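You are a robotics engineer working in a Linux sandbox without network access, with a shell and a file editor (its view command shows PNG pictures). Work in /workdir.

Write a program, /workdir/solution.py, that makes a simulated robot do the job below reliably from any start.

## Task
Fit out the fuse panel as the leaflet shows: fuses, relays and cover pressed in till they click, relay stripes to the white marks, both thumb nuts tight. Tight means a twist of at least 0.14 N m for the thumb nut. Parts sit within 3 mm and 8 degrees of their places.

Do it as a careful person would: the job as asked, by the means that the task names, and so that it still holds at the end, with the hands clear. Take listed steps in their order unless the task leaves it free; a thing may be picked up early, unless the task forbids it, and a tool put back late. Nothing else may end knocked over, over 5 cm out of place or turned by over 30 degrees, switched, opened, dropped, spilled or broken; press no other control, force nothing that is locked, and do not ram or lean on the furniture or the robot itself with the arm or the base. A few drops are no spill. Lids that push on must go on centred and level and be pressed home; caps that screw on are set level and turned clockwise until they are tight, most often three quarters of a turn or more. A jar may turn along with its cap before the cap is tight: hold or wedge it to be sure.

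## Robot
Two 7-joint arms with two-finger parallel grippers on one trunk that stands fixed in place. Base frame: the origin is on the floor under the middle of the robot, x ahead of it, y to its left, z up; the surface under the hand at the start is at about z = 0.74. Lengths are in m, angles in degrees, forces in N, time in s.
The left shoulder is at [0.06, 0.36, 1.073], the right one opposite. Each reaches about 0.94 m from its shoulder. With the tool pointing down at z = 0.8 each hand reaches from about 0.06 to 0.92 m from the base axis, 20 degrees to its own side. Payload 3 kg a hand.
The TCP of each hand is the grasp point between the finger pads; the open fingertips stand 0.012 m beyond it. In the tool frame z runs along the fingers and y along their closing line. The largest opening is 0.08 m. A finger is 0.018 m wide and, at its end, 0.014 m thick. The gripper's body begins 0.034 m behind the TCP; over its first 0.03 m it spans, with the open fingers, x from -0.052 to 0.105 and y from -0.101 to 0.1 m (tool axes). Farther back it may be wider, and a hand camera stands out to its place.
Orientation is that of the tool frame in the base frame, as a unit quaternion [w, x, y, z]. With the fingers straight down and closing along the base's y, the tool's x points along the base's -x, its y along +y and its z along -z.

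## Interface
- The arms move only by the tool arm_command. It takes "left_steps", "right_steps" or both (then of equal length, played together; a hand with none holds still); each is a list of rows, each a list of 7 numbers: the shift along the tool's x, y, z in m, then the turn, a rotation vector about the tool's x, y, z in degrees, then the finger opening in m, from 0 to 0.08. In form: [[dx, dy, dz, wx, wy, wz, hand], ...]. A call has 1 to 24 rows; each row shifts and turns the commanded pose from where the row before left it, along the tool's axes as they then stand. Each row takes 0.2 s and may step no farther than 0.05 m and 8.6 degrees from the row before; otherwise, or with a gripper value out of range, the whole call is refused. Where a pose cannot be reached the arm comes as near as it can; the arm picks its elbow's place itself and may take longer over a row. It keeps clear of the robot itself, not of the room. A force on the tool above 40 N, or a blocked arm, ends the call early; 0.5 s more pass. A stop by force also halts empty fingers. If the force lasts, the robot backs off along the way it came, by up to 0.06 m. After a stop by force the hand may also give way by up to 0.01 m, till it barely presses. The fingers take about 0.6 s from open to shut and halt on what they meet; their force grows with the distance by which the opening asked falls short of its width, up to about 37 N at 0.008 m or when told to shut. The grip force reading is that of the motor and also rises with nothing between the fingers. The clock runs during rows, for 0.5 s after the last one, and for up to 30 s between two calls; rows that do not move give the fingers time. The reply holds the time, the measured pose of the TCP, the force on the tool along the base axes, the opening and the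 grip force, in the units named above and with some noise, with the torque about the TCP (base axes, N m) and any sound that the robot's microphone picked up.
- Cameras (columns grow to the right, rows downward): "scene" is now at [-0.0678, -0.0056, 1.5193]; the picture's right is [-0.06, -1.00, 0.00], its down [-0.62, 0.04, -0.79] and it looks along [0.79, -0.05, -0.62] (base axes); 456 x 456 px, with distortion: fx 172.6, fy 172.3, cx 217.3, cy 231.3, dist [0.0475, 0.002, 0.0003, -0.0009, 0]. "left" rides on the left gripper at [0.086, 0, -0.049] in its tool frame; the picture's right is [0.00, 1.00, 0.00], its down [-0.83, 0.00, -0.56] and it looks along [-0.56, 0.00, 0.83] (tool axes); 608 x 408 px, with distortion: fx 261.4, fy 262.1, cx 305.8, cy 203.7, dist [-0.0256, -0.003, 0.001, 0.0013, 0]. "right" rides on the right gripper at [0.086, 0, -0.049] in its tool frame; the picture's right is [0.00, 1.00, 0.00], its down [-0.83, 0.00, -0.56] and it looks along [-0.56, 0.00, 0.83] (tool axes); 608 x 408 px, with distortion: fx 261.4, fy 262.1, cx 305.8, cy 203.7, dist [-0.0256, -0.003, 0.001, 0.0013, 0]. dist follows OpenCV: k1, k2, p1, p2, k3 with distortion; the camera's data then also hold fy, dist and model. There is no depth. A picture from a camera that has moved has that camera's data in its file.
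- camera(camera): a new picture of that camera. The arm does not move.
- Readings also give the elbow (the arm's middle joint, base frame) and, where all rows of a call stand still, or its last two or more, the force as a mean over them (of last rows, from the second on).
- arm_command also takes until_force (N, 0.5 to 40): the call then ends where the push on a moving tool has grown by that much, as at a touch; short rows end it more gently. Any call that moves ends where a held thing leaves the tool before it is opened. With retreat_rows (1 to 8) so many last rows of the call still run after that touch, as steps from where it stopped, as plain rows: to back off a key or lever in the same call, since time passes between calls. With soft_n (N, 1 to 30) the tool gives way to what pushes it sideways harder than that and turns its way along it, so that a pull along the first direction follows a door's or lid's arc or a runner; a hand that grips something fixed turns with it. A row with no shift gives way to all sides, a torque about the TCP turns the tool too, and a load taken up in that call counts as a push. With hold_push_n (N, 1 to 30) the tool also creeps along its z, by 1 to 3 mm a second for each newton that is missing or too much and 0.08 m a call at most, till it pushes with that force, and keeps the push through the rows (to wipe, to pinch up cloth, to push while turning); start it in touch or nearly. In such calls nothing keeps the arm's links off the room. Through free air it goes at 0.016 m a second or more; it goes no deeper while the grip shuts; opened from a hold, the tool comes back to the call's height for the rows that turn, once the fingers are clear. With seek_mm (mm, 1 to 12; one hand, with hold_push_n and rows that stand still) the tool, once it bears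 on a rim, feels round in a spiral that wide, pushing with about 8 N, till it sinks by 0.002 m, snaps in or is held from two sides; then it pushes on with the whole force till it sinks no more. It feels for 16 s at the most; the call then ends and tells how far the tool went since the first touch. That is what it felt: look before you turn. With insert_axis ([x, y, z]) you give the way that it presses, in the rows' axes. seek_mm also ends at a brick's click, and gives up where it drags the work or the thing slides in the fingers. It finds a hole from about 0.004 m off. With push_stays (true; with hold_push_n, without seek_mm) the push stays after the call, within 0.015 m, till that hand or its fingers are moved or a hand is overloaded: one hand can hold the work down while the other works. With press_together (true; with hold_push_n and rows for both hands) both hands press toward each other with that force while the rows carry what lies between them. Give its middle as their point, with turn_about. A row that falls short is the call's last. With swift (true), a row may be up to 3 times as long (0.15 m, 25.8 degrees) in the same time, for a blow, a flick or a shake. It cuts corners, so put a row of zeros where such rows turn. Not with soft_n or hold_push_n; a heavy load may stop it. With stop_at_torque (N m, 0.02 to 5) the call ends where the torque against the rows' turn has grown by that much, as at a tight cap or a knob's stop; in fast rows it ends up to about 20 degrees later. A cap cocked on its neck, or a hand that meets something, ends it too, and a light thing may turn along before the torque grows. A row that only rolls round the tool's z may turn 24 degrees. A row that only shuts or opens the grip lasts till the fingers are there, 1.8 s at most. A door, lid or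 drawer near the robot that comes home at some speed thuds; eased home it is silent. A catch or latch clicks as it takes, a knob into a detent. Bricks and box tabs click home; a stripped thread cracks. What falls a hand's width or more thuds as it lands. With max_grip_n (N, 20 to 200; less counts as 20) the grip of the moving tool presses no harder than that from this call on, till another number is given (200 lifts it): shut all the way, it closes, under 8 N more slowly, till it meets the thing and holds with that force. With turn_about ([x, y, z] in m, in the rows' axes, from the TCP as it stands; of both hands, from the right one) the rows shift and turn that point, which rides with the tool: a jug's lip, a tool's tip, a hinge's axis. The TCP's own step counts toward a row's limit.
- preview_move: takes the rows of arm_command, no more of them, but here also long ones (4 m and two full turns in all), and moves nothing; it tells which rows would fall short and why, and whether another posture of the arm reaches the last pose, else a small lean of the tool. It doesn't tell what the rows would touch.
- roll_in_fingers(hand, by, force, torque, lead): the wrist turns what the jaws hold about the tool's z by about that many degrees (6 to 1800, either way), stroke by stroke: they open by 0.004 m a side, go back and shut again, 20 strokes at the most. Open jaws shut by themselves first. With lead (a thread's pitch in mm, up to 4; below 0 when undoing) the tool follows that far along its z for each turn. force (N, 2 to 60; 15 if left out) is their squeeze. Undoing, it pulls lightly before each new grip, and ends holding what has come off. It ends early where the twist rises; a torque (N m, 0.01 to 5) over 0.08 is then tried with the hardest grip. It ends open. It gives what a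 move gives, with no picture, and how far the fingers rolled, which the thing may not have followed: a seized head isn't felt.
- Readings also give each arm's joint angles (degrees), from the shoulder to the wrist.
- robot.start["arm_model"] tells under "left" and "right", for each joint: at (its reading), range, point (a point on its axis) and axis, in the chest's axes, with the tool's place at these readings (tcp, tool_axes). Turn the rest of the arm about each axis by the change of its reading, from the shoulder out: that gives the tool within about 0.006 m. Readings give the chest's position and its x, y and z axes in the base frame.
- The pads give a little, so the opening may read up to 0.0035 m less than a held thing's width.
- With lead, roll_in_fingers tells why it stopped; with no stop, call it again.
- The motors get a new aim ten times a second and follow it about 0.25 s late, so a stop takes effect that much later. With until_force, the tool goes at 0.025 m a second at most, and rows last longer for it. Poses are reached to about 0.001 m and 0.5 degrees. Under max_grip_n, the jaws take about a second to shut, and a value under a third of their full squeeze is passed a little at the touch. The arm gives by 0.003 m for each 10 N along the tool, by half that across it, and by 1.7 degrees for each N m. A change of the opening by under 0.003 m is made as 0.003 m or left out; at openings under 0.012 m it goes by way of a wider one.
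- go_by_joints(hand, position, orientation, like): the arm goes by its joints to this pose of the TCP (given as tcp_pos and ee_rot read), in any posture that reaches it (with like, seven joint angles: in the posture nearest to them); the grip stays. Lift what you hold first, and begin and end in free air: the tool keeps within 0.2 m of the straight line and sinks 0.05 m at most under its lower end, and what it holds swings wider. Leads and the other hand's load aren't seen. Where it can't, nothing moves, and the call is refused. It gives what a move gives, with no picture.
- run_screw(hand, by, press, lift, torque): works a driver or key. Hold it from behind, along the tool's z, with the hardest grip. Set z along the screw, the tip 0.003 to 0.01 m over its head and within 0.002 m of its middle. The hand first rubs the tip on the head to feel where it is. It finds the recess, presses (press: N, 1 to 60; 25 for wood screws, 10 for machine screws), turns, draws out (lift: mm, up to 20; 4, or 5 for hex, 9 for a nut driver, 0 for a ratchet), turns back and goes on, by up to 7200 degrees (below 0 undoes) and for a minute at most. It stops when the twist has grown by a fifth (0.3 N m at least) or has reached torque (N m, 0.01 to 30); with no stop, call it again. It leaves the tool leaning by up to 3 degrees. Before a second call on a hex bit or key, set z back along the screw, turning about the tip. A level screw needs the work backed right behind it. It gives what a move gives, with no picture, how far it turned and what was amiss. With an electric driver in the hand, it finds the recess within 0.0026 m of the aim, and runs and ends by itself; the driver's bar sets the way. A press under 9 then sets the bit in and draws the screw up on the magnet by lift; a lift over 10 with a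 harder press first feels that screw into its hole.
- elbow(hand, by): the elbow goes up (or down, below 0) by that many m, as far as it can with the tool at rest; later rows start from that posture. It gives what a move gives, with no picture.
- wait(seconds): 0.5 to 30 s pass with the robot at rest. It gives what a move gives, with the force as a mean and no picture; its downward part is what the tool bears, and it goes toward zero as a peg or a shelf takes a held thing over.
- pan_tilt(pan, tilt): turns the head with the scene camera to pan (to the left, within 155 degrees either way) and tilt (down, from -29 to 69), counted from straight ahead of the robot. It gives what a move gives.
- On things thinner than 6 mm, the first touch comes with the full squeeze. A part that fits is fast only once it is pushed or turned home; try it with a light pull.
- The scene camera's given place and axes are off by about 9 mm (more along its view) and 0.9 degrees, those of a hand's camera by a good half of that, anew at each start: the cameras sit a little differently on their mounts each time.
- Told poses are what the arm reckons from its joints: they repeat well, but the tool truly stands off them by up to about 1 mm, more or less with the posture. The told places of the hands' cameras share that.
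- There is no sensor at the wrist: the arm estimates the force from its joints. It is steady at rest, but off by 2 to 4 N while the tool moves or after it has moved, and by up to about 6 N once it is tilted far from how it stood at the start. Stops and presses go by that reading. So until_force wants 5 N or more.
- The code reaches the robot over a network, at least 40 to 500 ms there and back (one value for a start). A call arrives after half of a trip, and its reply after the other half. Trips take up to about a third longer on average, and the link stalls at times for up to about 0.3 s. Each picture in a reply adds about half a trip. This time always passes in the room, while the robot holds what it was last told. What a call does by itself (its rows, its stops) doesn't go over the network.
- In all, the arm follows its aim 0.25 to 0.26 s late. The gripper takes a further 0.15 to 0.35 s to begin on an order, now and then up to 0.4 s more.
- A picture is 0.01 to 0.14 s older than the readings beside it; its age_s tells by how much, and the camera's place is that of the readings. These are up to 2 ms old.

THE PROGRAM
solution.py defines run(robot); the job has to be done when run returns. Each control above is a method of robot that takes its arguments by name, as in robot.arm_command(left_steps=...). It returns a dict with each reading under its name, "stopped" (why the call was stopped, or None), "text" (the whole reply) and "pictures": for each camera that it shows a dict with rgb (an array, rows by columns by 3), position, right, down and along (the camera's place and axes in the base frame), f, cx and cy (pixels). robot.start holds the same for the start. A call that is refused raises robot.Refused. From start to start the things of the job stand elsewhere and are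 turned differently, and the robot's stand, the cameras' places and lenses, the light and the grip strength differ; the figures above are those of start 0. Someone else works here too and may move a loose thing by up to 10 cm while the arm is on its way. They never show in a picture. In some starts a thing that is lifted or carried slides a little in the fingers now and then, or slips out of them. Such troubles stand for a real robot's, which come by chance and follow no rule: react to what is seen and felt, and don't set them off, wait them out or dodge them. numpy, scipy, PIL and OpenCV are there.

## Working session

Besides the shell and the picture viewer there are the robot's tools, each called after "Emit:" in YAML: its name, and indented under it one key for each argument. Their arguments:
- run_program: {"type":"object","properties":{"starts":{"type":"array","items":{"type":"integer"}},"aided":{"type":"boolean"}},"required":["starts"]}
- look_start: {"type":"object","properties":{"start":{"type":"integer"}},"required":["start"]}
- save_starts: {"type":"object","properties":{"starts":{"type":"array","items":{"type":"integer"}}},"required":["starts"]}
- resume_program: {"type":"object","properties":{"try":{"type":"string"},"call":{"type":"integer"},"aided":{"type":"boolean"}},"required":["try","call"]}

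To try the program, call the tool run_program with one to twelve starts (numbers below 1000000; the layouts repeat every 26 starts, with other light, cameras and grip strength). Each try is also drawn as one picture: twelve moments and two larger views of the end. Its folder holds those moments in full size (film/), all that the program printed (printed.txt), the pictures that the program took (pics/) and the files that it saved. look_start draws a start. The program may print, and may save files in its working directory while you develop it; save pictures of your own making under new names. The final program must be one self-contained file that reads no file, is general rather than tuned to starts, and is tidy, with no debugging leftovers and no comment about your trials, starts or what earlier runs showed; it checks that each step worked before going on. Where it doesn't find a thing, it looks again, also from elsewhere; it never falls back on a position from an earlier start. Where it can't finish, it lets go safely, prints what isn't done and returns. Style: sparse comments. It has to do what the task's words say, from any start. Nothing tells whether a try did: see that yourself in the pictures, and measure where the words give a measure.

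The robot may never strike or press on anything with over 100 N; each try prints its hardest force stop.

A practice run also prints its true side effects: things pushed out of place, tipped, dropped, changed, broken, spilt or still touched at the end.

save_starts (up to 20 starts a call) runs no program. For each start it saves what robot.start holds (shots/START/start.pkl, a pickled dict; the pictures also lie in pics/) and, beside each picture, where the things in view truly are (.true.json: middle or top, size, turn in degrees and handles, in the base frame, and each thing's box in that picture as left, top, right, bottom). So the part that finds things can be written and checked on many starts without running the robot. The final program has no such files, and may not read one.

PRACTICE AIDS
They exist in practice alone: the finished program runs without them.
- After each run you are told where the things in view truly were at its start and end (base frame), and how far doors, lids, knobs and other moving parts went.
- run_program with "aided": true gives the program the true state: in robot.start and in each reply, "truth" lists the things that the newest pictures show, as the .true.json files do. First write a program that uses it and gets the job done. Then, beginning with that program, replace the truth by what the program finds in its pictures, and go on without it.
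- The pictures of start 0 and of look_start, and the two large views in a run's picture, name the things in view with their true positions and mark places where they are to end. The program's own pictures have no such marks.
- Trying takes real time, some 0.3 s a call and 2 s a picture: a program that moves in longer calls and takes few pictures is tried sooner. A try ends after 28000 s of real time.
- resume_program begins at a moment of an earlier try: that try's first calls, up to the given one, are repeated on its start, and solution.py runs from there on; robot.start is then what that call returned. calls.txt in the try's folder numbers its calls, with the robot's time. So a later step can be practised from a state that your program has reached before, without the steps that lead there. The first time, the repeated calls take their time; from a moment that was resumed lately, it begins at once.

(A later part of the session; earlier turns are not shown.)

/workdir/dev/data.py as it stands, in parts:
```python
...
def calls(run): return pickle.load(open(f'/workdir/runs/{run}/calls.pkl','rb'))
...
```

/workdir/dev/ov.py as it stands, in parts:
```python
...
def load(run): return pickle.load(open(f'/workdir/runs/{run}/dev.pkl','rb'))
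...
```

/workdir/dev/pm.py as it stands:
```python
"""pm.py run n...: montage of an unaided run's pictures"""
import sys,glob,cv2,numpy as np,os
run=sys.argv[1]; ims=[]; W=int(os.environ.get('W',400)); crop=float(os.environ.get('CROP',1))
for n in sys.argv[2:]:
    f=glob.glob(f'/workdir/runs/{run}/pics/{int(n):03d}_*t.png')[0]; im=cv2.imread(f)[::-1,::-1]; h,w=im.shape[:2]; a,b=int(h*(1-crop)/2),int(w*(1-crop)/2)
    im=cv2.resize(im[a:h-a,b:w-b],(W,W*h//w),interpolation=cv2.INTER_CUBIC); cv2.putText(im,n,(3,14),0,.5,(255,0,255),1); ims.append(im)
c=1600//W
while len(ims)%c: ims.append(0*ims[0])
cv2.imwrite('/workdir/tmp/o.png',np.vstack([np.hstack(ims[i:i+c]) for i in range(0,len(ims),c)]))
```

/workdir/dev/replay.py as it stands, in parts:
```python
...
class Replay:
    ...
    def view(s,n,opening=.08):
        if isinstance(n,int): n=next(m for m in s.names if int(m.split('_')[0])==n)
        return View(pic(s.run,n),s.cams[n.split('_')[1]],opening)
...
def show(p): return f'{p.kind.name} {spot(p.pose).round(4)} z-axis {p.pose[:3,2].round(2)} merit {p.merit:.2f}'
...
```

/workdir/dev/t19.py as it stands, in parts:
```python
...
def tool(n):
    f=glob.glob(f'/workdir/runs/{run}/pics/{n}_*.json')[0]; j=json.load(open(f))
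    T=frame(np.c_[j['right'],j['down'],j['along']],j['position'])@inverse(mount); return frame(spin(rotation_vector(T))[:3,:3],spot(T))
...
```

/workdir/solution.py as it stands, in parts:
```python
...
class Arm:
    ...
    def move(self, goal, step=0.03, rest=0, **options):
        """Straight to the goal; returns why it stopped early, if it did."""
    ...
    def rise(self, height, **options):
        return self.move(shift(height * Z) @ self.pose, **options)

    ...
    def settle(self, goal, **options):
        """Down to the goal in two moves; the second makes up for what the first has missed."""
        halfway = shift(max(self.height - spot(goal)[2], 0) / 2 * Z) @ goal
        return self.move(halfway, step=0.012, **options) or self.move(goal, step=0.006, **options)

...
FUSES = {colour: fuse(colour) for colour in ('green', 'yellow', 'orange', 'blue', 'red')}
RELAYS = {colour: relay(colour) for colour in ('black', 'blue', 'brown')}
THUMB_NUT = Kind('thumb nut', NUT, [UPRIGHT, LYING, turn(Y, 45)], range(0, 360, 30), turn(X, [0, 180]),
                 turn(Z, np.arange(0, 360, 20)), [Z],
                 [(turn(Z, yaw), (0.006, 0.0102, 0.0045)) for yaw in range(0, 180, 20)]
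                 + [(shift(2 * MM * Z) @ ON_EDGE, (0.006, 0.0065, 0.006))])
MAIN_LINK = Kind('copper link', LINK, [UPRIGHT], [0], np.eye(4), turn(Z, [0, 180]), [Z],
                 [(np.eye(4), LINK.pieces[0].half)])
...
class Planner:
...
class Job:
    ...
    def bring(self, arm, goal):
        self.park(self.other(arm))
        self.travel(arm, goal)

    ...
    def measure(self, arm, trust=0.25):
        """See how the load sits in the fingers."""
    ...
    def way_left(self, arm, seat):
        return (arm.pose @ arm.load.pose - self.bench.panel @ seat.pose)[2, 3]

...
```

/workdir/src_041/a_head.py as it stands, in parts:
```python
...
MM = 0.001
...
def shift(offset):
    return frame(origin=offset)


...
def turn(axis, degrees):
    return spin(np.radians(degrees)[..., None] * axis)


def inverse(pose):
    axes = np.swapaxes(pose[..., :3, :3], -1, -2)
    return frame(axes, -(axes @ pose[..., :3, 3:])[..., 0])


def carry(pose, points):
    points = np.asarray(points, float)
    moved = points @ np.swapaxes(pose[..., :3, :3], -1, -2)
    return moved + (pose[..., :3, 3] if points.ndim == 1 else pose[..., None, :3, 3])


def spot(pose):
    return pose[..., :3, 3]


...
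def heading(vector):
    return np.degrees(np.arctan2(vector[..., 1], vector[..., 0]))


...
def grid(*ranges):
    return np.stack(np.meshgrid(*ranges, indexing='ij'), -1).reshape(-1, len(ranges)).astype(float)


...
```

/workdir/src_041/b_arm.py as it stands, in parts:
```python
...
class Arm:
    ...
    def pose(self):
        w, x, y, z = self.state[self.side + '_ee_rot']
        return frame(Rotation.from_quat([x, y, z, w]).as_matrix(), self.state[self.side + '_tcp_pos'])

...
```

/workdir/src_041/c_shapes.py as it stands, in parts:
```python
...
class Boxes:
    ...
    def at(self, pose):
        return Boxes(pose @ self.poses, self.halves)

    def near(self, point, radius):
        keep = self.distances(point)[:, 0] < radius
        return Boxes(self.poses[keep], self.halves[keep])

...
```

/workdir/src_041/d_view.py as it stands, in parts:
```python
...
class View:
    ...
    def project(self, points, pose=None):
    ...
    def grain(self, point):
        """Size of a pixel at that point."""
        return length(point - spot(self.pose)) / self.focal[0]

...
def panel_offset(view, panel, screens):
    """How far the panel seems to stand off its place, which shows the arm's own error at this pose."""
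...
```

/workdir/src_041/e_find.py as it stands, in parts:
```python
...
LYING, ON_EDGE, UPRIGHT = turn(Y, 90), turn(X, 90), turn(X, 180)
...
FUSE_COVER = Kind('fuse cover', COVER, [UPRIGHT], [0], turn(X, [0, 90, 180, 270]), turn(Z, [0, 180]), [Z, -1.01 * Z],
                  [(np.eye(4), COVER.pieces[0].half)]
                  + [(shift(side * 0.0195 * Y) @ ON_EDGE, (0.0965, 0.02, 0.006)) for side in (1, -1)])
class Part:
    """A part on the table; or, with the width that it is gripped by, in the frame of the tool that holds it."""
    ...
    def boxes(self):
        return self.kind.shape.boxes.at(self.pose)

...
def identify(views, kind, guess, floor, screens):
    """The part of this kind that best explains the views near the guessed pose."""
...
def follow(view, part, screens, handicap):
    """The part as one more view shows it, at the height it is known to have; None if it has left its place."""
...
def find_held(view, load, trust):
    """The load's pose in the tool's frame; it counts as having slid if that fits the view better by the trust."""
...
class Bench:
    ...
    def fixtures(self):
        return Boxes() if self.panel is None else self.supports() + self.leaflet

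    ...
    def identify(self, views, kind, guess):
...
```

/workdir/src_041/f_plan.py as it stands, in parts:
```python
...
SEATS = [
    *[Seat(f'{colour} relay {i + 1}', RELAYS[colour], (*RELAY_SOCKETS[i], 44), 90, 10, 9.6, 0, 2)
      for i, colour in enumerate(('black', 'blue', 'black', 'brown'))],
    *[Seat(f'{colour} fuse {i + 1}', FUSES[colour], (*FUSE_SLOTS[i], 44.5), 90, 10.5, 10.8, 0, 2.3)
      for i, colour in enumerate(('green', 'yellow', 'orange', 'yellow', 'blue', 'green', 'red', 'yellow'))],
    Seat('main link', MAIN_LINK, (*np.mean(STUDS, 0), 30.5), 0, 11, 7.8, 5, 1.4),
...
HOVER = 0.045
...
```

View /workdir/tmp/o.png

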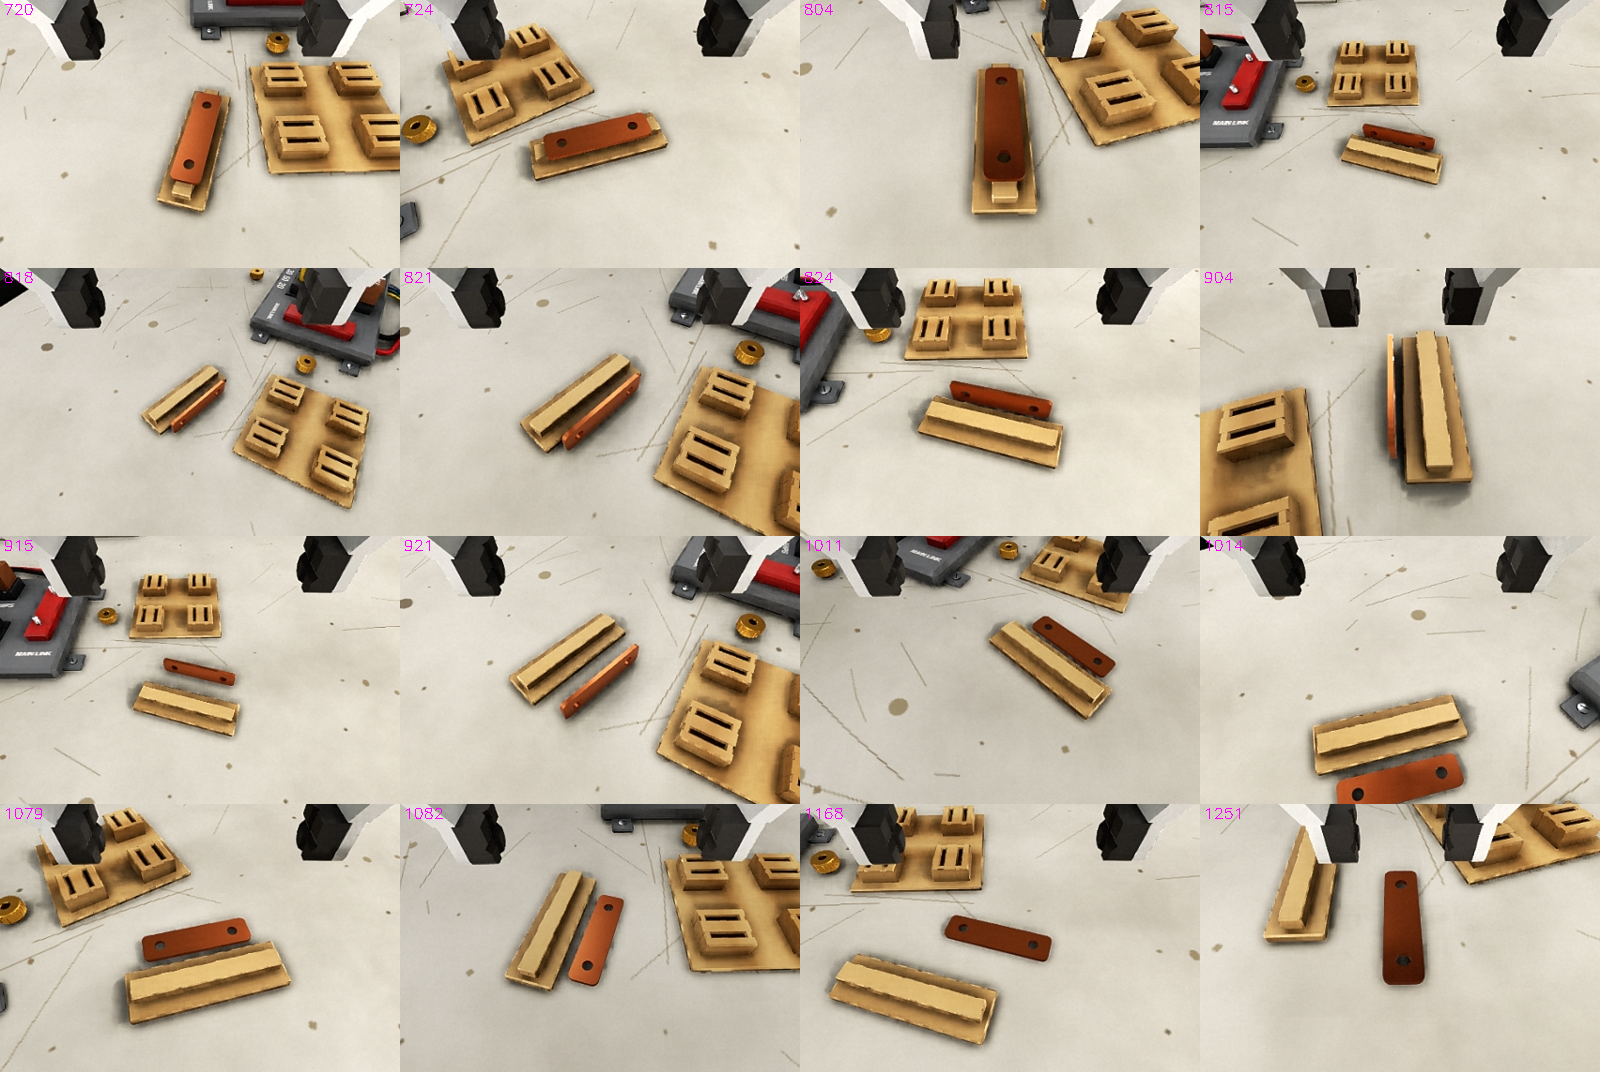

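```bash
cd /workdir; W=533 dev/py dev/pm.py 041_start153 1384 1387 1466 1476 1483 1518 1550 1648 1658; sed -n '1402,1425p;1445,1460p' runs/041_start153/calls.txt | tr '\n' ';'
```

```text
1402 2364.2 s camera;1403 2365.7 s arm_command;1404 2367.7 s arm_command;1405 2368.5 s arm_command;1406 2370.2 s arm_command;1407 2371.6 s arm_command;1408 2372.6 s arm_command;1409 2374.4 s go_by_joints;1410 2376.6 s arm_command;1411 2377.4 s arm_command;1412 2377.6 s camera;1413 2378.5 s arm_command;1414 2379.3 s arm_command;1415 2382.4 s arm_command;1416 2384.3 s arm_command;1417 2385.2 s arm_command;1418 2386.0 s arm_command;1419 2386.1 s camera;1420 2387.1 s arm_command;1421 2388.1 s arm_command;1422 2390.9 s arm_command;1423 2392.7 s arm_command;1424 2393.6 s arm_command;1425 2394.4 s arm_command;1445 2417.8 s arm_command;1446 2418.7 s arm_command;1447 2418.8 s camera;1448 2419.7 s arm_command;1449 2420.7 s arm_command;1450 2424.2 s arm_command;1451 2426.2 s arm_command;1452 2427.0 s arm_command;1453 2427.1 s camera;1454 2429.0 s arm_command;1455 2429.8 s arm_command;1456 2430.6 s arm_command;1457 2430.8 s camera;1458 2431.7 s arm_command;1459 2432.7 s arm_command;1460 2435.6 s arm_command;
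```

View /workdir/tmp/o.png

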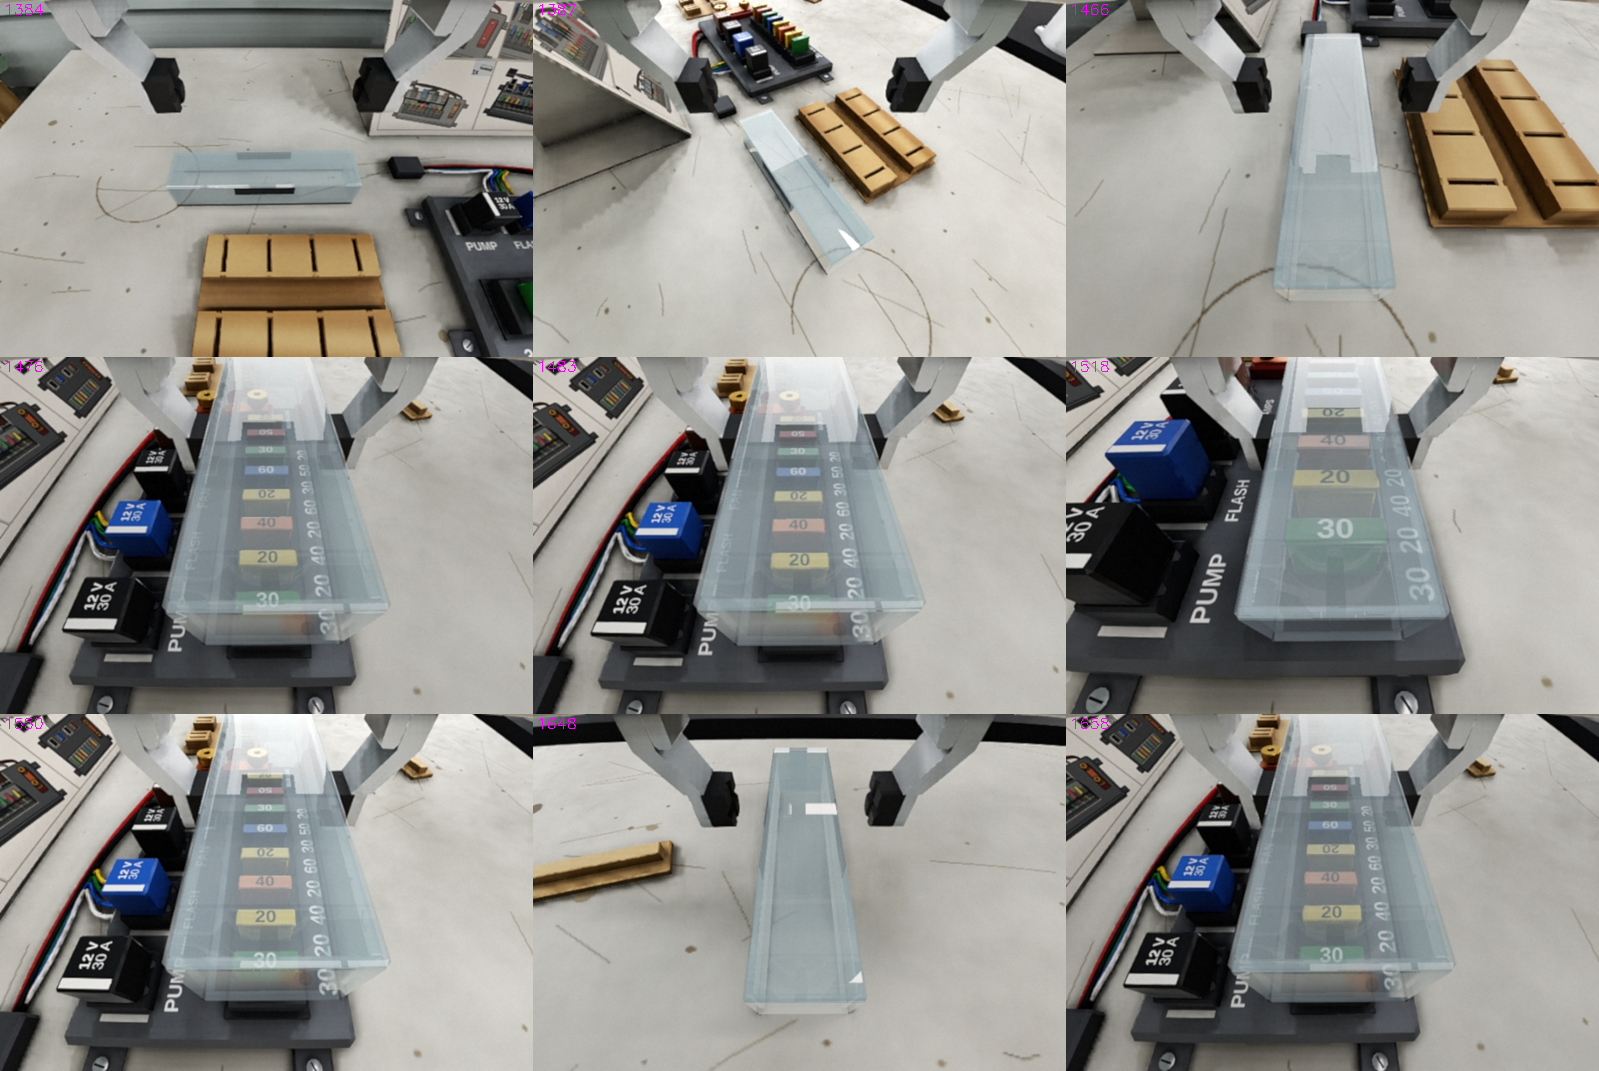

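```bash
cd /workdir; grep -n -A6 "^COVER\|^FUSE_COVER" src_036/c_shapes.py src_036/e_find.py | head -30; cat dev/cov2.py; cat > dev/t40.py <<'EOF'
from replay import *
R=Replay('041_start153'); b=R.bench
b.fitted=[Part(s.kind,b.panel@s.pose) for s in SEATS[:-1]]
print('panel',spot(b.panel).round(4),heading(b.panel[:3,0]).round(2))
vs=[R.view(n) for n in(1384,1387)]; p=b.identify(vs,FUSE_COVER,shift([.759,.359,.76])@turn(Z,91)@UPRIGHT); print(show(p),heading(p.pose[:3,0]))
v=R.view(1466,.06); q=follow(v,p,b.fixtures(),0); print(show(q),heading(q.pose[:3,0]),'in tool',spot(inverse(v.tool)@q.pose).round(4))
vs2=[R.view(n) for n in(1565,1568)]; p2=b.identify(vs2,FUSE_COVER,shift([.48,0,.76])@turn(Z,0)@UPRIGHT); print(show(p2),heading(p2.pose[:3,0]))
v=R.view(1648,.06); q2=follow(v,p2,b.fixtures(),0); print(show(q2),heading(q2.pose[:3,0]),'in tool',spot(inverse(v.tool)@q2.pose).round(4))
ims=[]
for n in (1476,1483,1490,1498,1505,1512,1518,1522,1529,1536,1543,1550,1658):
    v=R.view(n,.044); row=[]
    z=(spot(inverse(R.view(1466 if n<1600 else 1648).tool)@(q if n<1600 else q2).pose)[2]-HOVER)
    for x in (-.026,-.022,-.018):
        h=find_held(v,Part(FUSE_COVER,shift([x,0,z]),width=.045),.25); P=inverse(b.panel)@v.tool@h.pose
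        row.append(f'{(spot(h.pose)*1e3).round(1)} m{h.merit:.2f} yaw{heading(h.pose[:3,0]):.1f} pitch{np.degrees(h.pose[2,0]):.1f}')
    T=inverse(b.panel)@v.tool
    print(n,'tool',(spot(T)*1e3).round(1),'%.1f'%heading(T[:3,0]),'off',(panel_offset(v,b.panel,b.fixtures()+h.boxes.at(v.tool))*1e3).round(1),*row)
EOF
dev/py dev/t40.py
```

```text
src_036/c_shapes.py:226:COVER = Shape(Piece((-96.5, 96.5), (-22.5, 22.5), (-20, 20), 'glass'), pitch=8)
src_036/c_shapes.py-227-FUSE_RACK = Shape(Piece((-56, 56), (-82, 82), (0, 4), 'wood'),
src_036/c_shapes.py-228-                  *[Piece(about(x, 39), (-79, 79), (4, 18)) for x in (32, -32)], pitch=12)
src_036/c_shapes.py-229-RELAY_RACK = Shape(Piece((-56, 56), (-55, 55), (0, 4), 'wood'),
src_036/c_shapes.py-230-                   *[Piece(about(x, 31), about(y, 30), (4, 17)) for x, y in grid([-32, 32], [-30, 30])], pitch=10)
src_036/c_shapes.py-231-LINK_REST = Shape(Piece((-50, 50), (-16, 16), (0, 4), 'wood'), Piece((-47, 47), (-7, 7), (4, 14)), pitch=8)
src_036/c_shapes.py-232-
--
src_036/e_find.py:65:FUSE_COVER = Kind('fuse cover', COVER, [UPRIGHT], [0], np.eye(4), turn(Z, [0, 180]), [Z],
src_036/e_find.py-66-                  [(np.eye(4), COVER.pieces[0].half)])
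src_036/e_find.py-67-
src_036/e_find.py-68-
src_036/e_find.py-69-class Part:
src_036/e_find.py-70-    """A part on the table; or, with the width that it is gripped by, in the frame of the tool that holds it."""
src_036/e_find.py-71-
"""cov2.py runs...: the cover in the first survey and the close looks of unaided runs, against the layout's truth"""
from replay import *
from truth import truth
import time
for run in map(os.path.basename,sys.argv[1:]):
    f=f'/workdir/tmp/rp_{run}.pkl'
    if os.path.exists(f): R=Replay.__new__(Replay); R.__dict__=pickle.load(open(f,'rb')); R.first=[R.view(n) for n in [n for n in R.names if not n.startswith('000')][:12]]
    else:
        R=Replay(run); pickle.dump({k:v for k,v in R.__dict__.items() if k!='first'},open(f,'wb'))
    b=R.bench; t=[x for x in truth(int(run.split('start')[1])%26) if 'cover' in x['name']]; t0=time.time()
    P=sorted(b.search(R.first,Overhead(R.first,b.table,b.leaflet),FUSE_COVER,1,b.fixtures()),key=lambda p:-p.merit); p=P[0]
    others=max([q.merit for q in P if apart(q.pose,p.pose)[0]>.03],default=-1)
    row=f"{run[9:]} m{p.merit:.2f}/{others:.2f} t{degrees_from(-p.pose[2,2]):.0f} e{length(spot(p.pose)-t[0]['centre'])*1e3 if t else -1:.0f} {time.time()-t0:.0f}s |"
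    close=[n for n in R.names[15:] for j in [json.load(open(f'/workdir/runs/{run}/pics/{n}.json'))] if length(np.array(j['position'])+.25*np.array(j['along'])-spot(p.pose))<.015]
    for a,c in list(zip(close[::2],close[1::2]))[:2]:
        V=[R.view(a),R.view(c)]; q=b.identify(V,FUSE_COVER,p.pose)
        side=max(abs(unit(spot(v.pose)-spot(p.pose))@np.cross(p.pose[:3,0],Z)) for v in V)
        row+=f" m{q.merit:.2f} t{degrees_from(-q.pose[2,2]):.0f} d{apart(q.pose,p.pose)[0]*1e3:.1f} side{side:.2f};"
    print(row,flush=True)
panel [0.6291 0.0755 0.74  ] 0.03
fuse cover [0.7587 0.3595 0.7598] z-axis [ 0. -0. -1.] merit 1.09 91.44426099180585
fuse cover [0.7587 0.3592 0.7595] z-axis [-0.01 -0.   -1.  ] merit 0.53 91.07359608467473 in tool [-0.0217  0.0007  0.0529]
fuse cover [4.389e-01 2.000e-04 7.600e-01] z-axis [ 0. -0. -1.] merit 1.17 0.0710270989634418
fuse cover [ 4.381e-01 -2.000e-04  7.598e-01] z-axis [-0.  0. -1.] merit 0.71 -0.00365220187795276 in tool [-0.0221 -0.0003  0.0528]
1476 tool [ -0.5  21.9 100.5] 89.9 off [0. 0. 0.] [-25.9   0.    8.1] m0.11 yaw0.0 pitch0.1 [-21.1   0.    8.2] m0.29 yaw0.0 pitch-0.0 [-17.9   0.    8.1] m0.19 yaw0.0 pitch0.1
1483 tool [ -1.1  20.7 100.6] 89.9 off [0. 0. 0.] [-26.  -0.   8.] m0.11 yaw0.0 pitch-0.2 [-21.    0.    8.1] m0.28 yaw0.1 pitch-0.3 [-20.1  -0.    7.8] m0.16 yaw0.1 pitch-0.0
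1490 tool [-0.5 20.8 99.9] 90.1 off [0. 0. 0.] [-25.9   0.    8.1] m0.12 yaw0.0 pitch0.1 [-21.2   0.    8.2] m0.32 yaw0.0 pitch0.1 [-18.1   0.    8.1] m0.22 yaw0.1 pitch0.2
1498 tool [ -1.2  20.7 100.2] 90.2 off [0. 0. 0.] [-26.   -0.    7.8] m0.10 yaw0.1 pitch-0.4 [-20.9   0.    8. ] m0.25 yaw0.2 pitch-0.6 [-20.1  -0.    7.6] m0.19 yaw0.2 pitch-0.2
1505 tool [ -0.4  20.2 100.1] 90.2 off [0. 0. 0.] [-21.   -0.    9.3] m0.10 yaw0.0 pitch-1.8 [-21.1   0.    8. ] m0.32 yaw0.1 pitch-0.5 [-19.7  -0.    7.7] m0.15 yaw0.1 pitch-0.2
1512 tool [-0.5 20.9 99.8] 90.2 off [0. 0. 0.] [-25.9   0.    7.9] m0.09 yaw0.1 pitch-0.2 [-21.1   0.    8. ] m0.30 yaw0.1 pitch-0.4 [-18.3  -0.    7.8] m0.21 yaw0.1 pitch-0.2
1518 tool [-0.  26.5 53. ] 90.0 off [ 0.4 -0.4 -0.6] [-25.7   0.1   8.4] m0.08 yaw-0.2 pitch0.6 [-21.9   0.1   8.3] m0.35 yaw-0.2 pitch1.0 [-10.8   0.2   7.9] m0.07 yaw-0.3 pitch2.2
1522 tool [ -0.6  21.  100.4] 90.0 off [0. 0. 0.] [-21.5   0.    6.5] m0.12 yaw-0.0 pitch3.1 [-22.    0.2   8.1] m0.30 yaw-0.1 pitch0.8 [-18.2   0.1   8.1] m0.22 yaw-0.3 pitch0.7
1529 tool [ -0.9  21.5 101.3] 89.7 off [0. 0. 0.] [-26.1  -0.    8. ] m0.13 yaw0.1 pitch0.0 [-21.4  -0.    8. ] m0.33 yaw0.0 pitch0.1 [-17.9  -0.    8. ] m0.23 yaw0.0 pitch0.1
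1536 tool [ -1.2  21.1 100.8] 89.7 off [0. 0. 0.] [-26.1  -0.1   8. ] m0.12 yaw0.1 pitch-0.1 [-21.4   0.    8. ] m0.33 yaw0.1 pitch-0.1 [-18.3  -0.1   7.9] m0.19 yaw0.1 pitch-0.0
1543 tool [-1.3 21.3 99.4] 90.2 off [0. 0. 0.] [-26.1  -0.    8. ] m0.14 yaw0.1 pitch-0.1 [-21.3   0.1   7.9] m0.30 yaw0.0 pitch-0.0 [-18.1  -0.    7.9] m0.20 yaw0.1 pitch-0.0
1550 tool [ -1.3  20.6 100.1] 90.2 off [0. 0. 0.] [-25.9   0.    7.9] m0.14 yaw0.0 pitch-0.1 [-21.4   0.1   7.9] m0.31 yaw0.0 pitch-0.0 [-17.9   0.    7.9] m0.24 yaw0.0 pitch0.0
1658 tool [-0.9 22.5 99.8] 89.7 off [0. 0. 0.] [-20.9  -0.    8.6] m0.16 yaw0.1 pitch-0.2 [-21.    0.    8.1] m0.36 yaw0.0 pitch0.1 [-18.2  -0.    8.1] m0.21 yaw0.0 pitch0.1
```

```bash
cd /workdir; cat > dev/t41.py <<'EOF'
from replay import *
R=Replay('041_start153'); b=R.bench
tiles=[]
for n in (1387,1476,1483,1518,1522,1550,1568,1658):
    v=R.view(n,.044); c=carry(b.panel,[0,.066,.05]); uv=v.project(c); k=200/(.04/v.grain(c)); M=np.array([[-k,0,200+k*uv[0]],[0,-k,200+k*uv[1]]])
    im=cv2.warpAffine(np.uint8(255*v.rgb[...,::-1]),M,(400,400),flags=cv2.INTER_CUBIC)
    for s in SEATS[4:7]:
        for q in v.project(carry(b.panel@s.pose,grid([-4.5,4.5],[-14.5,14.5],[-11])*MM)): cv2.circle(im,tuple(np.int32(M@np.r_[q,1])),2,(255,0,255),-1)
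    for q in v.project(carry(b.panel,grid([-19,19],[92],[32,18])*MM)): cv2.circle(im,tuple(np.int32(M@np.r_[q,1])),2,(0,255,255),-1)
    cv2.putText(im,str(n),(3,14),0,.5,(255,0,255),1); tiles.append(im)
cv2.imwrite('/workdir/tmp/o.png',np.vstack([np.hstack(tiles[:4]),np.hstack(tiles[4:])]))
EOF
dev/py dev/t41.py
```

```text
(no output)
```

View /workdir/tmp/o.png

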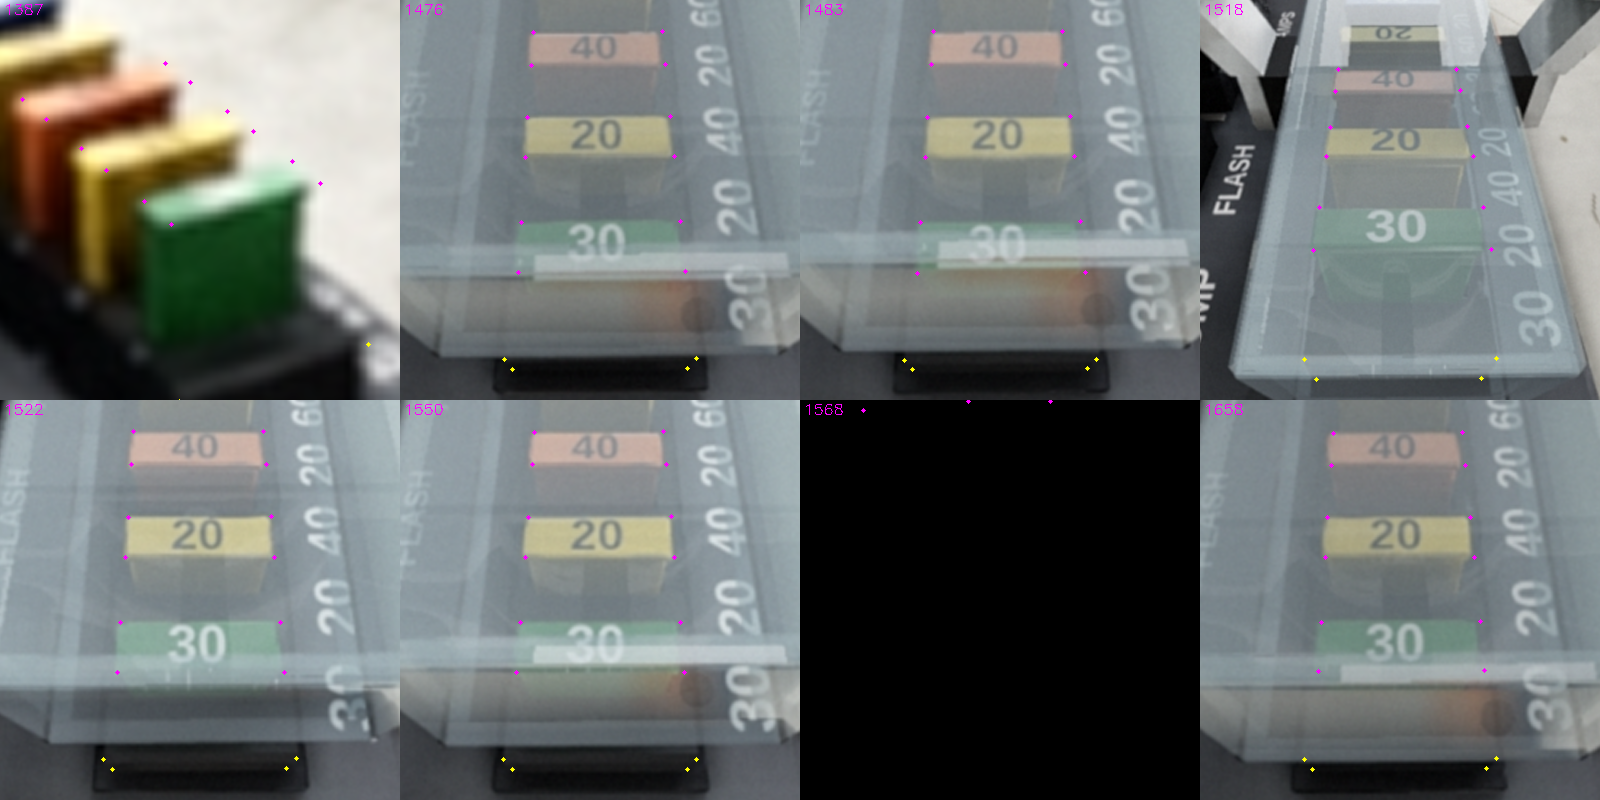

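```bash
cd /workdir; cat > dev/t42.py <<'EOF'
"""number of cover offers, nut calls in unaided runs"""
import sys,json,glob,numpy as np,os
for d in sorted(glob.glob('/workdir/runs/0[2-9][0-9]_start1[0-9][0-9]')):
    run=os.path.basename(d)
    if not glob.glob(d+'/pics/*.json'): continue
    C=[l.split() for l in open(f'{d}/calls.txt')]; T=[(int(c[0]),float(c[1])) for c in C if c[3]=='camera']
    N=sorted((f for f in glob.glob(f'{d}/pics/*t.json') if not f.split('/')[-1].startswith('000')),key=lambda f:int(f.split('/')[-1].split('_')[0]))
    P=[]
    for f,(c,t) in zip(N,T):
        j=json.load(open(f)); p,al,dn=(np.array(j[k]) for k in('position','along','down')); z=.83*al-.56*dn; x=-.56*al-.83*dn; P.append((c,*(p-.086*x+.049*z),x[1],'left' in f))
    P=np.array(P); last=P[-1]; near=(np.hypot(*(P[:,1:3]-last[1:3]).T)<.012)&(np.abs(P[:,3]-.84)<.004)&(P[:,0]>last[0]-400)
    gaps=np.diff(P[:,0]); nut=[int(g) for g,p in zip(gaps,P) if g>60 and abs(p[3]-.81)<.006]
    print(run[:3],run[9:],'offers',near.sum(),'L' if last[5] else 'R','%+.0f'%last[4],'nuts',nut,end=' | ')
EOF
dev/py dev/t42.py
```

```text
026 105 offers 1 L +1 nuts [102, 191] | 026 106 offers 1 R -1 nuts [106, 73] | 026 116 offers 2 L +1 nuts [101, 102] | 026 118 offers 1 L +1 nuts [71, 72] | 026 119 offers 1 R -1 nuts [82, 102] | 026 124 offers 1 L +1 nuts [71, 97] | 026 125 offers 1 L +1 nuts [71, 72] | 026 128 offers 1 L +1 nuts [106, 72] | 026 129 offers 1 L +1 nuts [81, 87] | 027 104 offers 1 L +1 nuts [81, 72] | 027 110 offers 1 L +1 nuts [71, 71] | 027 111 offers 1 R -1 nuts [71, 72] | 027 112 offers 1 L +1 nuts [71, 72] | 027 114 offers 2 L +1 nuts [86, 71] | 027 121 offers 1 L +1 nuts [96, 72] | 027 122 offers 1 L +1 nuts [71, 72] | 027 123 offers 1 L +1 nuts [72, 71] | 027 127 offers 1 L +1 nuts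 [72, 72] | 028 105 offers 0 R -1 nuts [87, 116] | 028 106 offers 0 R -1 nuts [81, 102] | 028 114 offers 0 R -1 nuts [137, 72] | 028 125 offers 0 R -1 nuts [71, 72] | 030 105 offers 0 R +0 nuts [] | 030 106 offers 0 R +0 nuts [] | 030 114 offers 0 R +0 nuts [] | 030 125 offers 0 R +0 nuts [] | 031 105 offers 0 R -1 nuts [452, 453] | 031 106 offers 0 R -1 nuts [422, 453] | 031 114 offers 0 R -1 nuts [428, 423] | 031 125 offers 0 R -1 nuts [407, 408] | 032 105 offers 0 R -1 nuts [164, 158] | 032 125 offers 0 R -1 nuts [159, 160] | 033 107 offers 1 L +1 nuts [94, 88] | 033 108 offers 1 L +1 nuts [90, 82] | 033 109 offers 1 L +1 nuts [92, 91] | 033 113 offers 1 R -1 nuts [94, 85] | 033 115 offers 2 L +1 nuts [81, 85] | 033 117 offers 2 L +1 nuts [90, 83] | 033 120 offers 1 L +1 nuts [90, 85] | 033 126 offers 1 L +1 nuts [91, 94] | 033 137 offers 13 R -1 nuts [85, 81] | 036 130 offers 1 L +1 nuts [87, 84] | 036 131 offers 1 L +1 nuts [91, 83] | 036 132 offers 1 R -1 nuts [91, 83] | 036 133 offers 1 L +1 nuts [83, 85] | 036 134 offers 1 L +1 nuts [90, 83] | 036 135 offers 1 L +1 nuts [91, 85] | 036 136 offers 1 L +1 nuts [81, 81] | 036 138 offers 2 L +1 nuts [83, 86] | 036 163 offers 1 R -1 nuts [80, 87] | 037 139 offers 5 R -1 nuts [81, 91] | 037 140 offers 2 L +1 nuts [91, 84] | 037 141 offers 1 L +1 nuts [92, 93] | 037 142 offers 11 L +1 nuts [90, 83] | 037 143 offers 0 L +1 nuts [90, 82] | 037 144 offers 1 L +1 nuts [90, 86] | 037 145 offers 1 R -1 nuts [93, 91] | 037 146 offers 2 L +1 nuts [83, 84] | 037 147 offers 0 R +0 nuts [85] | 041 148 offers 5 L +1 nuts [91, 84] | 041 149 offers 1 L +1 nuts [94, 90] | 041 150 offers 2 L +1 nuts [85, 84] | 041 151 offers 2 L +1 nuts [86, 84] | 041 152 offers 1 R -1 nuts [92, 87] | 041 153 offers 12 L +1 nuts [81, 310] | 041 154 offers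 1 L +1 nuts [89, 87] | 041 155 offers 1 L +1 nuts [94, 86] | 041 173 offers 1 L +1 nuts [85, 85] | 
```

```bash
cd /workdir; awk '$1>=1011 && $1<=1322 {printf "%s%.1f ", ($4=="arm_command"?"":substr($4,1,1)), $2-p} {p=$2}' runs/041_start153/calls.txt; echo; echo; awk '$1>=912 && $1<=994 {printf "%s%.1f ", ($4=="arm_command"?"":substr($4,1,1)), $2-p} {p=$2}' runs/041_start153/calls.txt; echo; ls runs/032_start105; grep -c . runs/032_start105/printed.txt; head -c 2500 runs/032_start105/printed.txt; cat dev/probe_nut.py | head -70
```

```text
c0.1 1.0 0.8 1.6 5.2 1.2 1.6 0.9 2.9 1.0 1.0 4.4 1.2 3.0 0.8 1.2 5.1 2.0 3.2 0.8 1.2 4.4 1.5 3.2 0.8 1.0 4.4 1.5 3.2 0.8 1.2 4.4 1.5 3.0 0.8 1.2 4.4 1.1 3.0 0.8 1.2 4.4 1.0 3.1 0.8 1.2 4.4 1.2 3.0 0.8 1.0 4.4 1.2 1.8 0.9 1.1 0.9 0.7 0.8 0.8 1.0 0.8 0.8 0.8 0.8 0.8 0.8 0.8 0.7 0.9 0.8 0.8 0.8 0.9 0.8 0.8 0.9 1.2 1.8 0.9 1.2 0.8 0.8 0.8 0.8 0.8 0.8 0.8 0.8 0.8 0.8 0.8 0.8 0.8 0.8 0.8 0.8 0.8 0.8 0.8 0.9 0.8 0.9 0.8 0.8 0.8 0.8 0.8 0.8 0.8 0.8 1.6 2.6 0.8 1.2 4.4 1.2 1.8 0.8 1.2 0.8 0.8 0.8 0.9 0.8 0.7 0.8 0.9 0.8 0.8 0.8 0.8 0.8 0.8 0.8 0.8 0.9 0.8 0.8 0.8 0.8 0.8 0.8 0.8 0.8 0.8 0.8 1.0 0.8 0.8 1.5 3.0 0.9 1.1 4.5 1.3 1.7 0.9 1.2 0.8 0.8 0.8 0.8 0.8 0.9 0.8 0.8 0.8 0.9 0.9 0.8 0.8 0.8 0.8 0.8 0.8 0.8 0.8 0.8 0.8 0.8 0.9 0.9 0.8 0.9 0.8 0.8 0.8 0.8 1.2 3.0 0.8 1.2 4.4 2.0 1.7 0.9 1.1 0.9 0.8 0.8 0.8 0.8 0.8 0.9 0.8 0.8 0.8 0.8 0.8 0.8 0.8 0.8 0.8 0.8 0.8 0.8 0.8 0.8 0.9 0.7 0.8 0.8 0.9 0.8 0.8 0.8 0.8 1.2 3.0 0.8 1.2 4.4 1.2 1.8 0.8 1.2 0.9 0.8 0.8 0.8 0.8 0.8 0.8 0.8 0.8 0.8 0.8 0.8 0.8 0.8 0.8 0.8 0.8 0.8 0.8 0.8 0.9 0.7 0.8 0.8 0.8 0.8 0.8 0.8 0.8 0.8 1.0 3.0 1.0 1.1 4.6 1.2 1.9 0.8 1.2 0.8 0.8 0.8 0.8 0.8 0.8 0.8 0.8 0.8 0.9 0.8 0.8 1.5 1.8 0.8 1.2 0.8 0.8 0.8 0.8 0.9 0.8 0.8 1.0 0.8 1.7 1.0 1.2 1.2 2.4 1.0 g1.9 1.4 0.8 c0.1 g3.8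 

c0.1 0.9 0.8 1.5 5.2 1.3 1.5 0.8 3.0 0.8 1.2 4.2 1.6 3.0 0.8 1.2 4.2 1.7 3.0 0.8 1.0 4.9 2.0 3.1 1.0 1.2 4.2 1.6 3.0 0.8 1.2 4.2 1.2 3.1 0.8 1.2 4.2 1.9 3.1 0.8 1.2 4.2 1.6 3.0 0.8 1.2 4.2 1.5 3.0 0.8 1.0 4.2 1.6 1.9 0.8 1.2 0.8 0.8 0.8 1.2 1.8 0.8 1.2 0.8 0.8 0.8 0.8 0.8 1.0 0.7 0.9 0.8 1.4 1.0 1.4 1.2 2.2 1.0 g1.5 1.8 0.8 c0.1 g3.4 
calls.pkl
calls.txt
dev.pkl
film
film.png
p000.pkl
p001.pkl
p002.pkl
p003.pkl
p004.pkl
p005.pkl
p006.pkl
p007.pkl
p008.pkl
p009.pkl
p010.pkl
p011.pkl
p012.pkl
p013.pkl
p014.pkl
p015.pkl
p016.pkl
p017.pkl
p018.pkl
p019.pkl
p020.pkl
p021.pkl
p022.pkl
p023.pkl
p024.pkl
p025.pkl
p026.pkl
p027.pkl
p028.pkl
p029.pkl
p030.pkl
pics
printed.txt
solution.py
start.pkl
torque.txt
trace.txt
2
The panel is fitted out.
EV thumb nut 2@264 pick: it has moved


_screw_down = Job.screw_down
def _probed(self, arm, seat, axis):
    _screw_down(self, arm, seat, axis)
    st, h = arm.state, arm.side
    def here():
        return min((t for t in st['truth'] if t['name'] == 'thumb nut'), key=lambda t: np.hypot(*(np.array(t['centre'][:2]) - axis[:2])))
    y0 = here()['yaw']
    def series(name, degrees, step, n):
        out = []
        for _ in range(n):
            arm.roll(degrees, step)
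            out.append((st[h + '_moment'][2], (y0 - here()['yaw'] + 180) % 360 - 180, arm.width))
        with open('torque.txt', 'a') as f:
            print(seat.name, h, name, [[round(float(v), 4) for v in r] for r in out], file=f)
    centre = np.r_[axis[:2], spot(self.bench.panel @ seat.pose)[2] + 7 * MM]
    def back():
        arm.grip(NUT_WIDTH + 0.009)
        arm.roll(-min(arm.free_roll(arm.joints)[0], 200), 22)
        arm.settle(shift(centre) @ downward(heading(-arm.pose[:3, 0])))
    back(); series('free+', 6, 6, 16)
    back(); arm.grip(0, max_grip_n=200); series('tight', 4, 4, 34)
    series('fast', 56, 14, 2)
    series('undo', -3, 3, 14)
    arm.grip(NUT_WIDTH + 0.009)
    series('free-', -6, 6, 10)
    arm.rise(0.04)
Job.screw_down = _probed
Job.make_room = lambda self: True
Planner.crowded = lambda self, part: False
```

```bash
cd /workdir; cat dev/build.sh; cat > dev/probe_cover.py <<'EOF'


def _scan(self, arm, seat):
    bench, st = self.bench, arm.state
    def true():
        t = [t for t in st.get('truth', []) if t['name'] == 'fuse cover']
        return (np.r_[carry(inverse(bench.panel), t[0]['centre']) * 1e3, t[0]['yaw'], t[0]['tilt']].round(1).tolist() if t else None)
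    def say(*a):
        with open('scan.txt', 'a') as f:
            print(*a, file=f)
    seating = self.planner.seating(arm, arm.load, seat)
    self.bring(arm, shift((seat.entry + 0.016) * Z) @ seating @ inverse(arm.load.pose))
    say('prior', (spot(arm.load.pose) * 1e3).round(1))
    view = self.measure(arm)
    offset = panel_offset(view, bench.panel, bench.fixtures() + arm.load.boxes.at(view.tool))
    say(arm.side, 'panel', spot(bench.panel).round(4), 'yaw %.2f' % heading(bench.panel[:3, 0]), 'held', (spot(arm.load.pose) * 1e3).round(1), 'm%.2f' % arm.load.merit, 'offset', (offset * 1e3).round(1),
        'toolx', (inverse(bench.panel) @ arm.pose)[:3, 0].round(3), 'believed', (spot(inverse(bench.panel) @ arm.pose @ arm.load.pose) * 1e3).round(1), 'true', true())
    say('others', [(t['name'], t['centre']) for t in st.get('truth', []) if t['name'] not in KNOWN])
    home = shift(offset) @ seating @ inverse(arm.load.pose)
    arm.settle(shift(0.016 * Z) @ home)
    for d in [(0, 0)] + [(0, y) for y in (1, -1, 2, -2, 3, -3, 4, -4)] + [(x, 0) for x in (1, -1, 2, -2, 3, -3)] + [(0, 0)]:
        goal = shift(bench.panel[:3, :3] @ np.r_[d, 0] * MM) @ home
        arm.move(shift(0.016 * Z) @ goal, step=0.006)
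        arm.move(shift(0.015 * Z) @ goal, step=0.006)
        before = true()
        stopped = arm.rise(-0.011, step=0.002, until_force=7)
        say(d, 'stop' if stopped else 'free', 'left %.1f' % (self.way_left(arm, seat) * 1e3), 'F', st[arm.side + '_force'], 'tool', (spot(inverse(bench.panel) @ arm.pose) * 1e3).round(1), 'true', before, true())
        arm.rise(0.012, step=0.004)
    arm.rise(0.04)
    return _press_in(self, arm, seat)
KNOWN = [k.name for k in [*FUSES.values(), *RELAYS.values(), THUMB_NUT, MAIN_LINK, FUSE_COVER]]
_press_in = Job.press_in
Job.press_in = _scan
Job.make_room = lambda self: True
Planner.crowded = lambda self, part: False
EOF
sh dev/build.sh "[15]"; cat dev/probe_cover.py >> solution.py; python3 -c "import ast;ast.parse(open('solution.py').read())"
```

```text
cd /workdir; (cat src/*.py; echo "_SUBSET = ${1:-range(16)}"; cat dev/hooks.py dev/log.py) > solution.py; python3 -m pyflakes solution.py 2>/dev/null | head; python3 -c "import solution"
```

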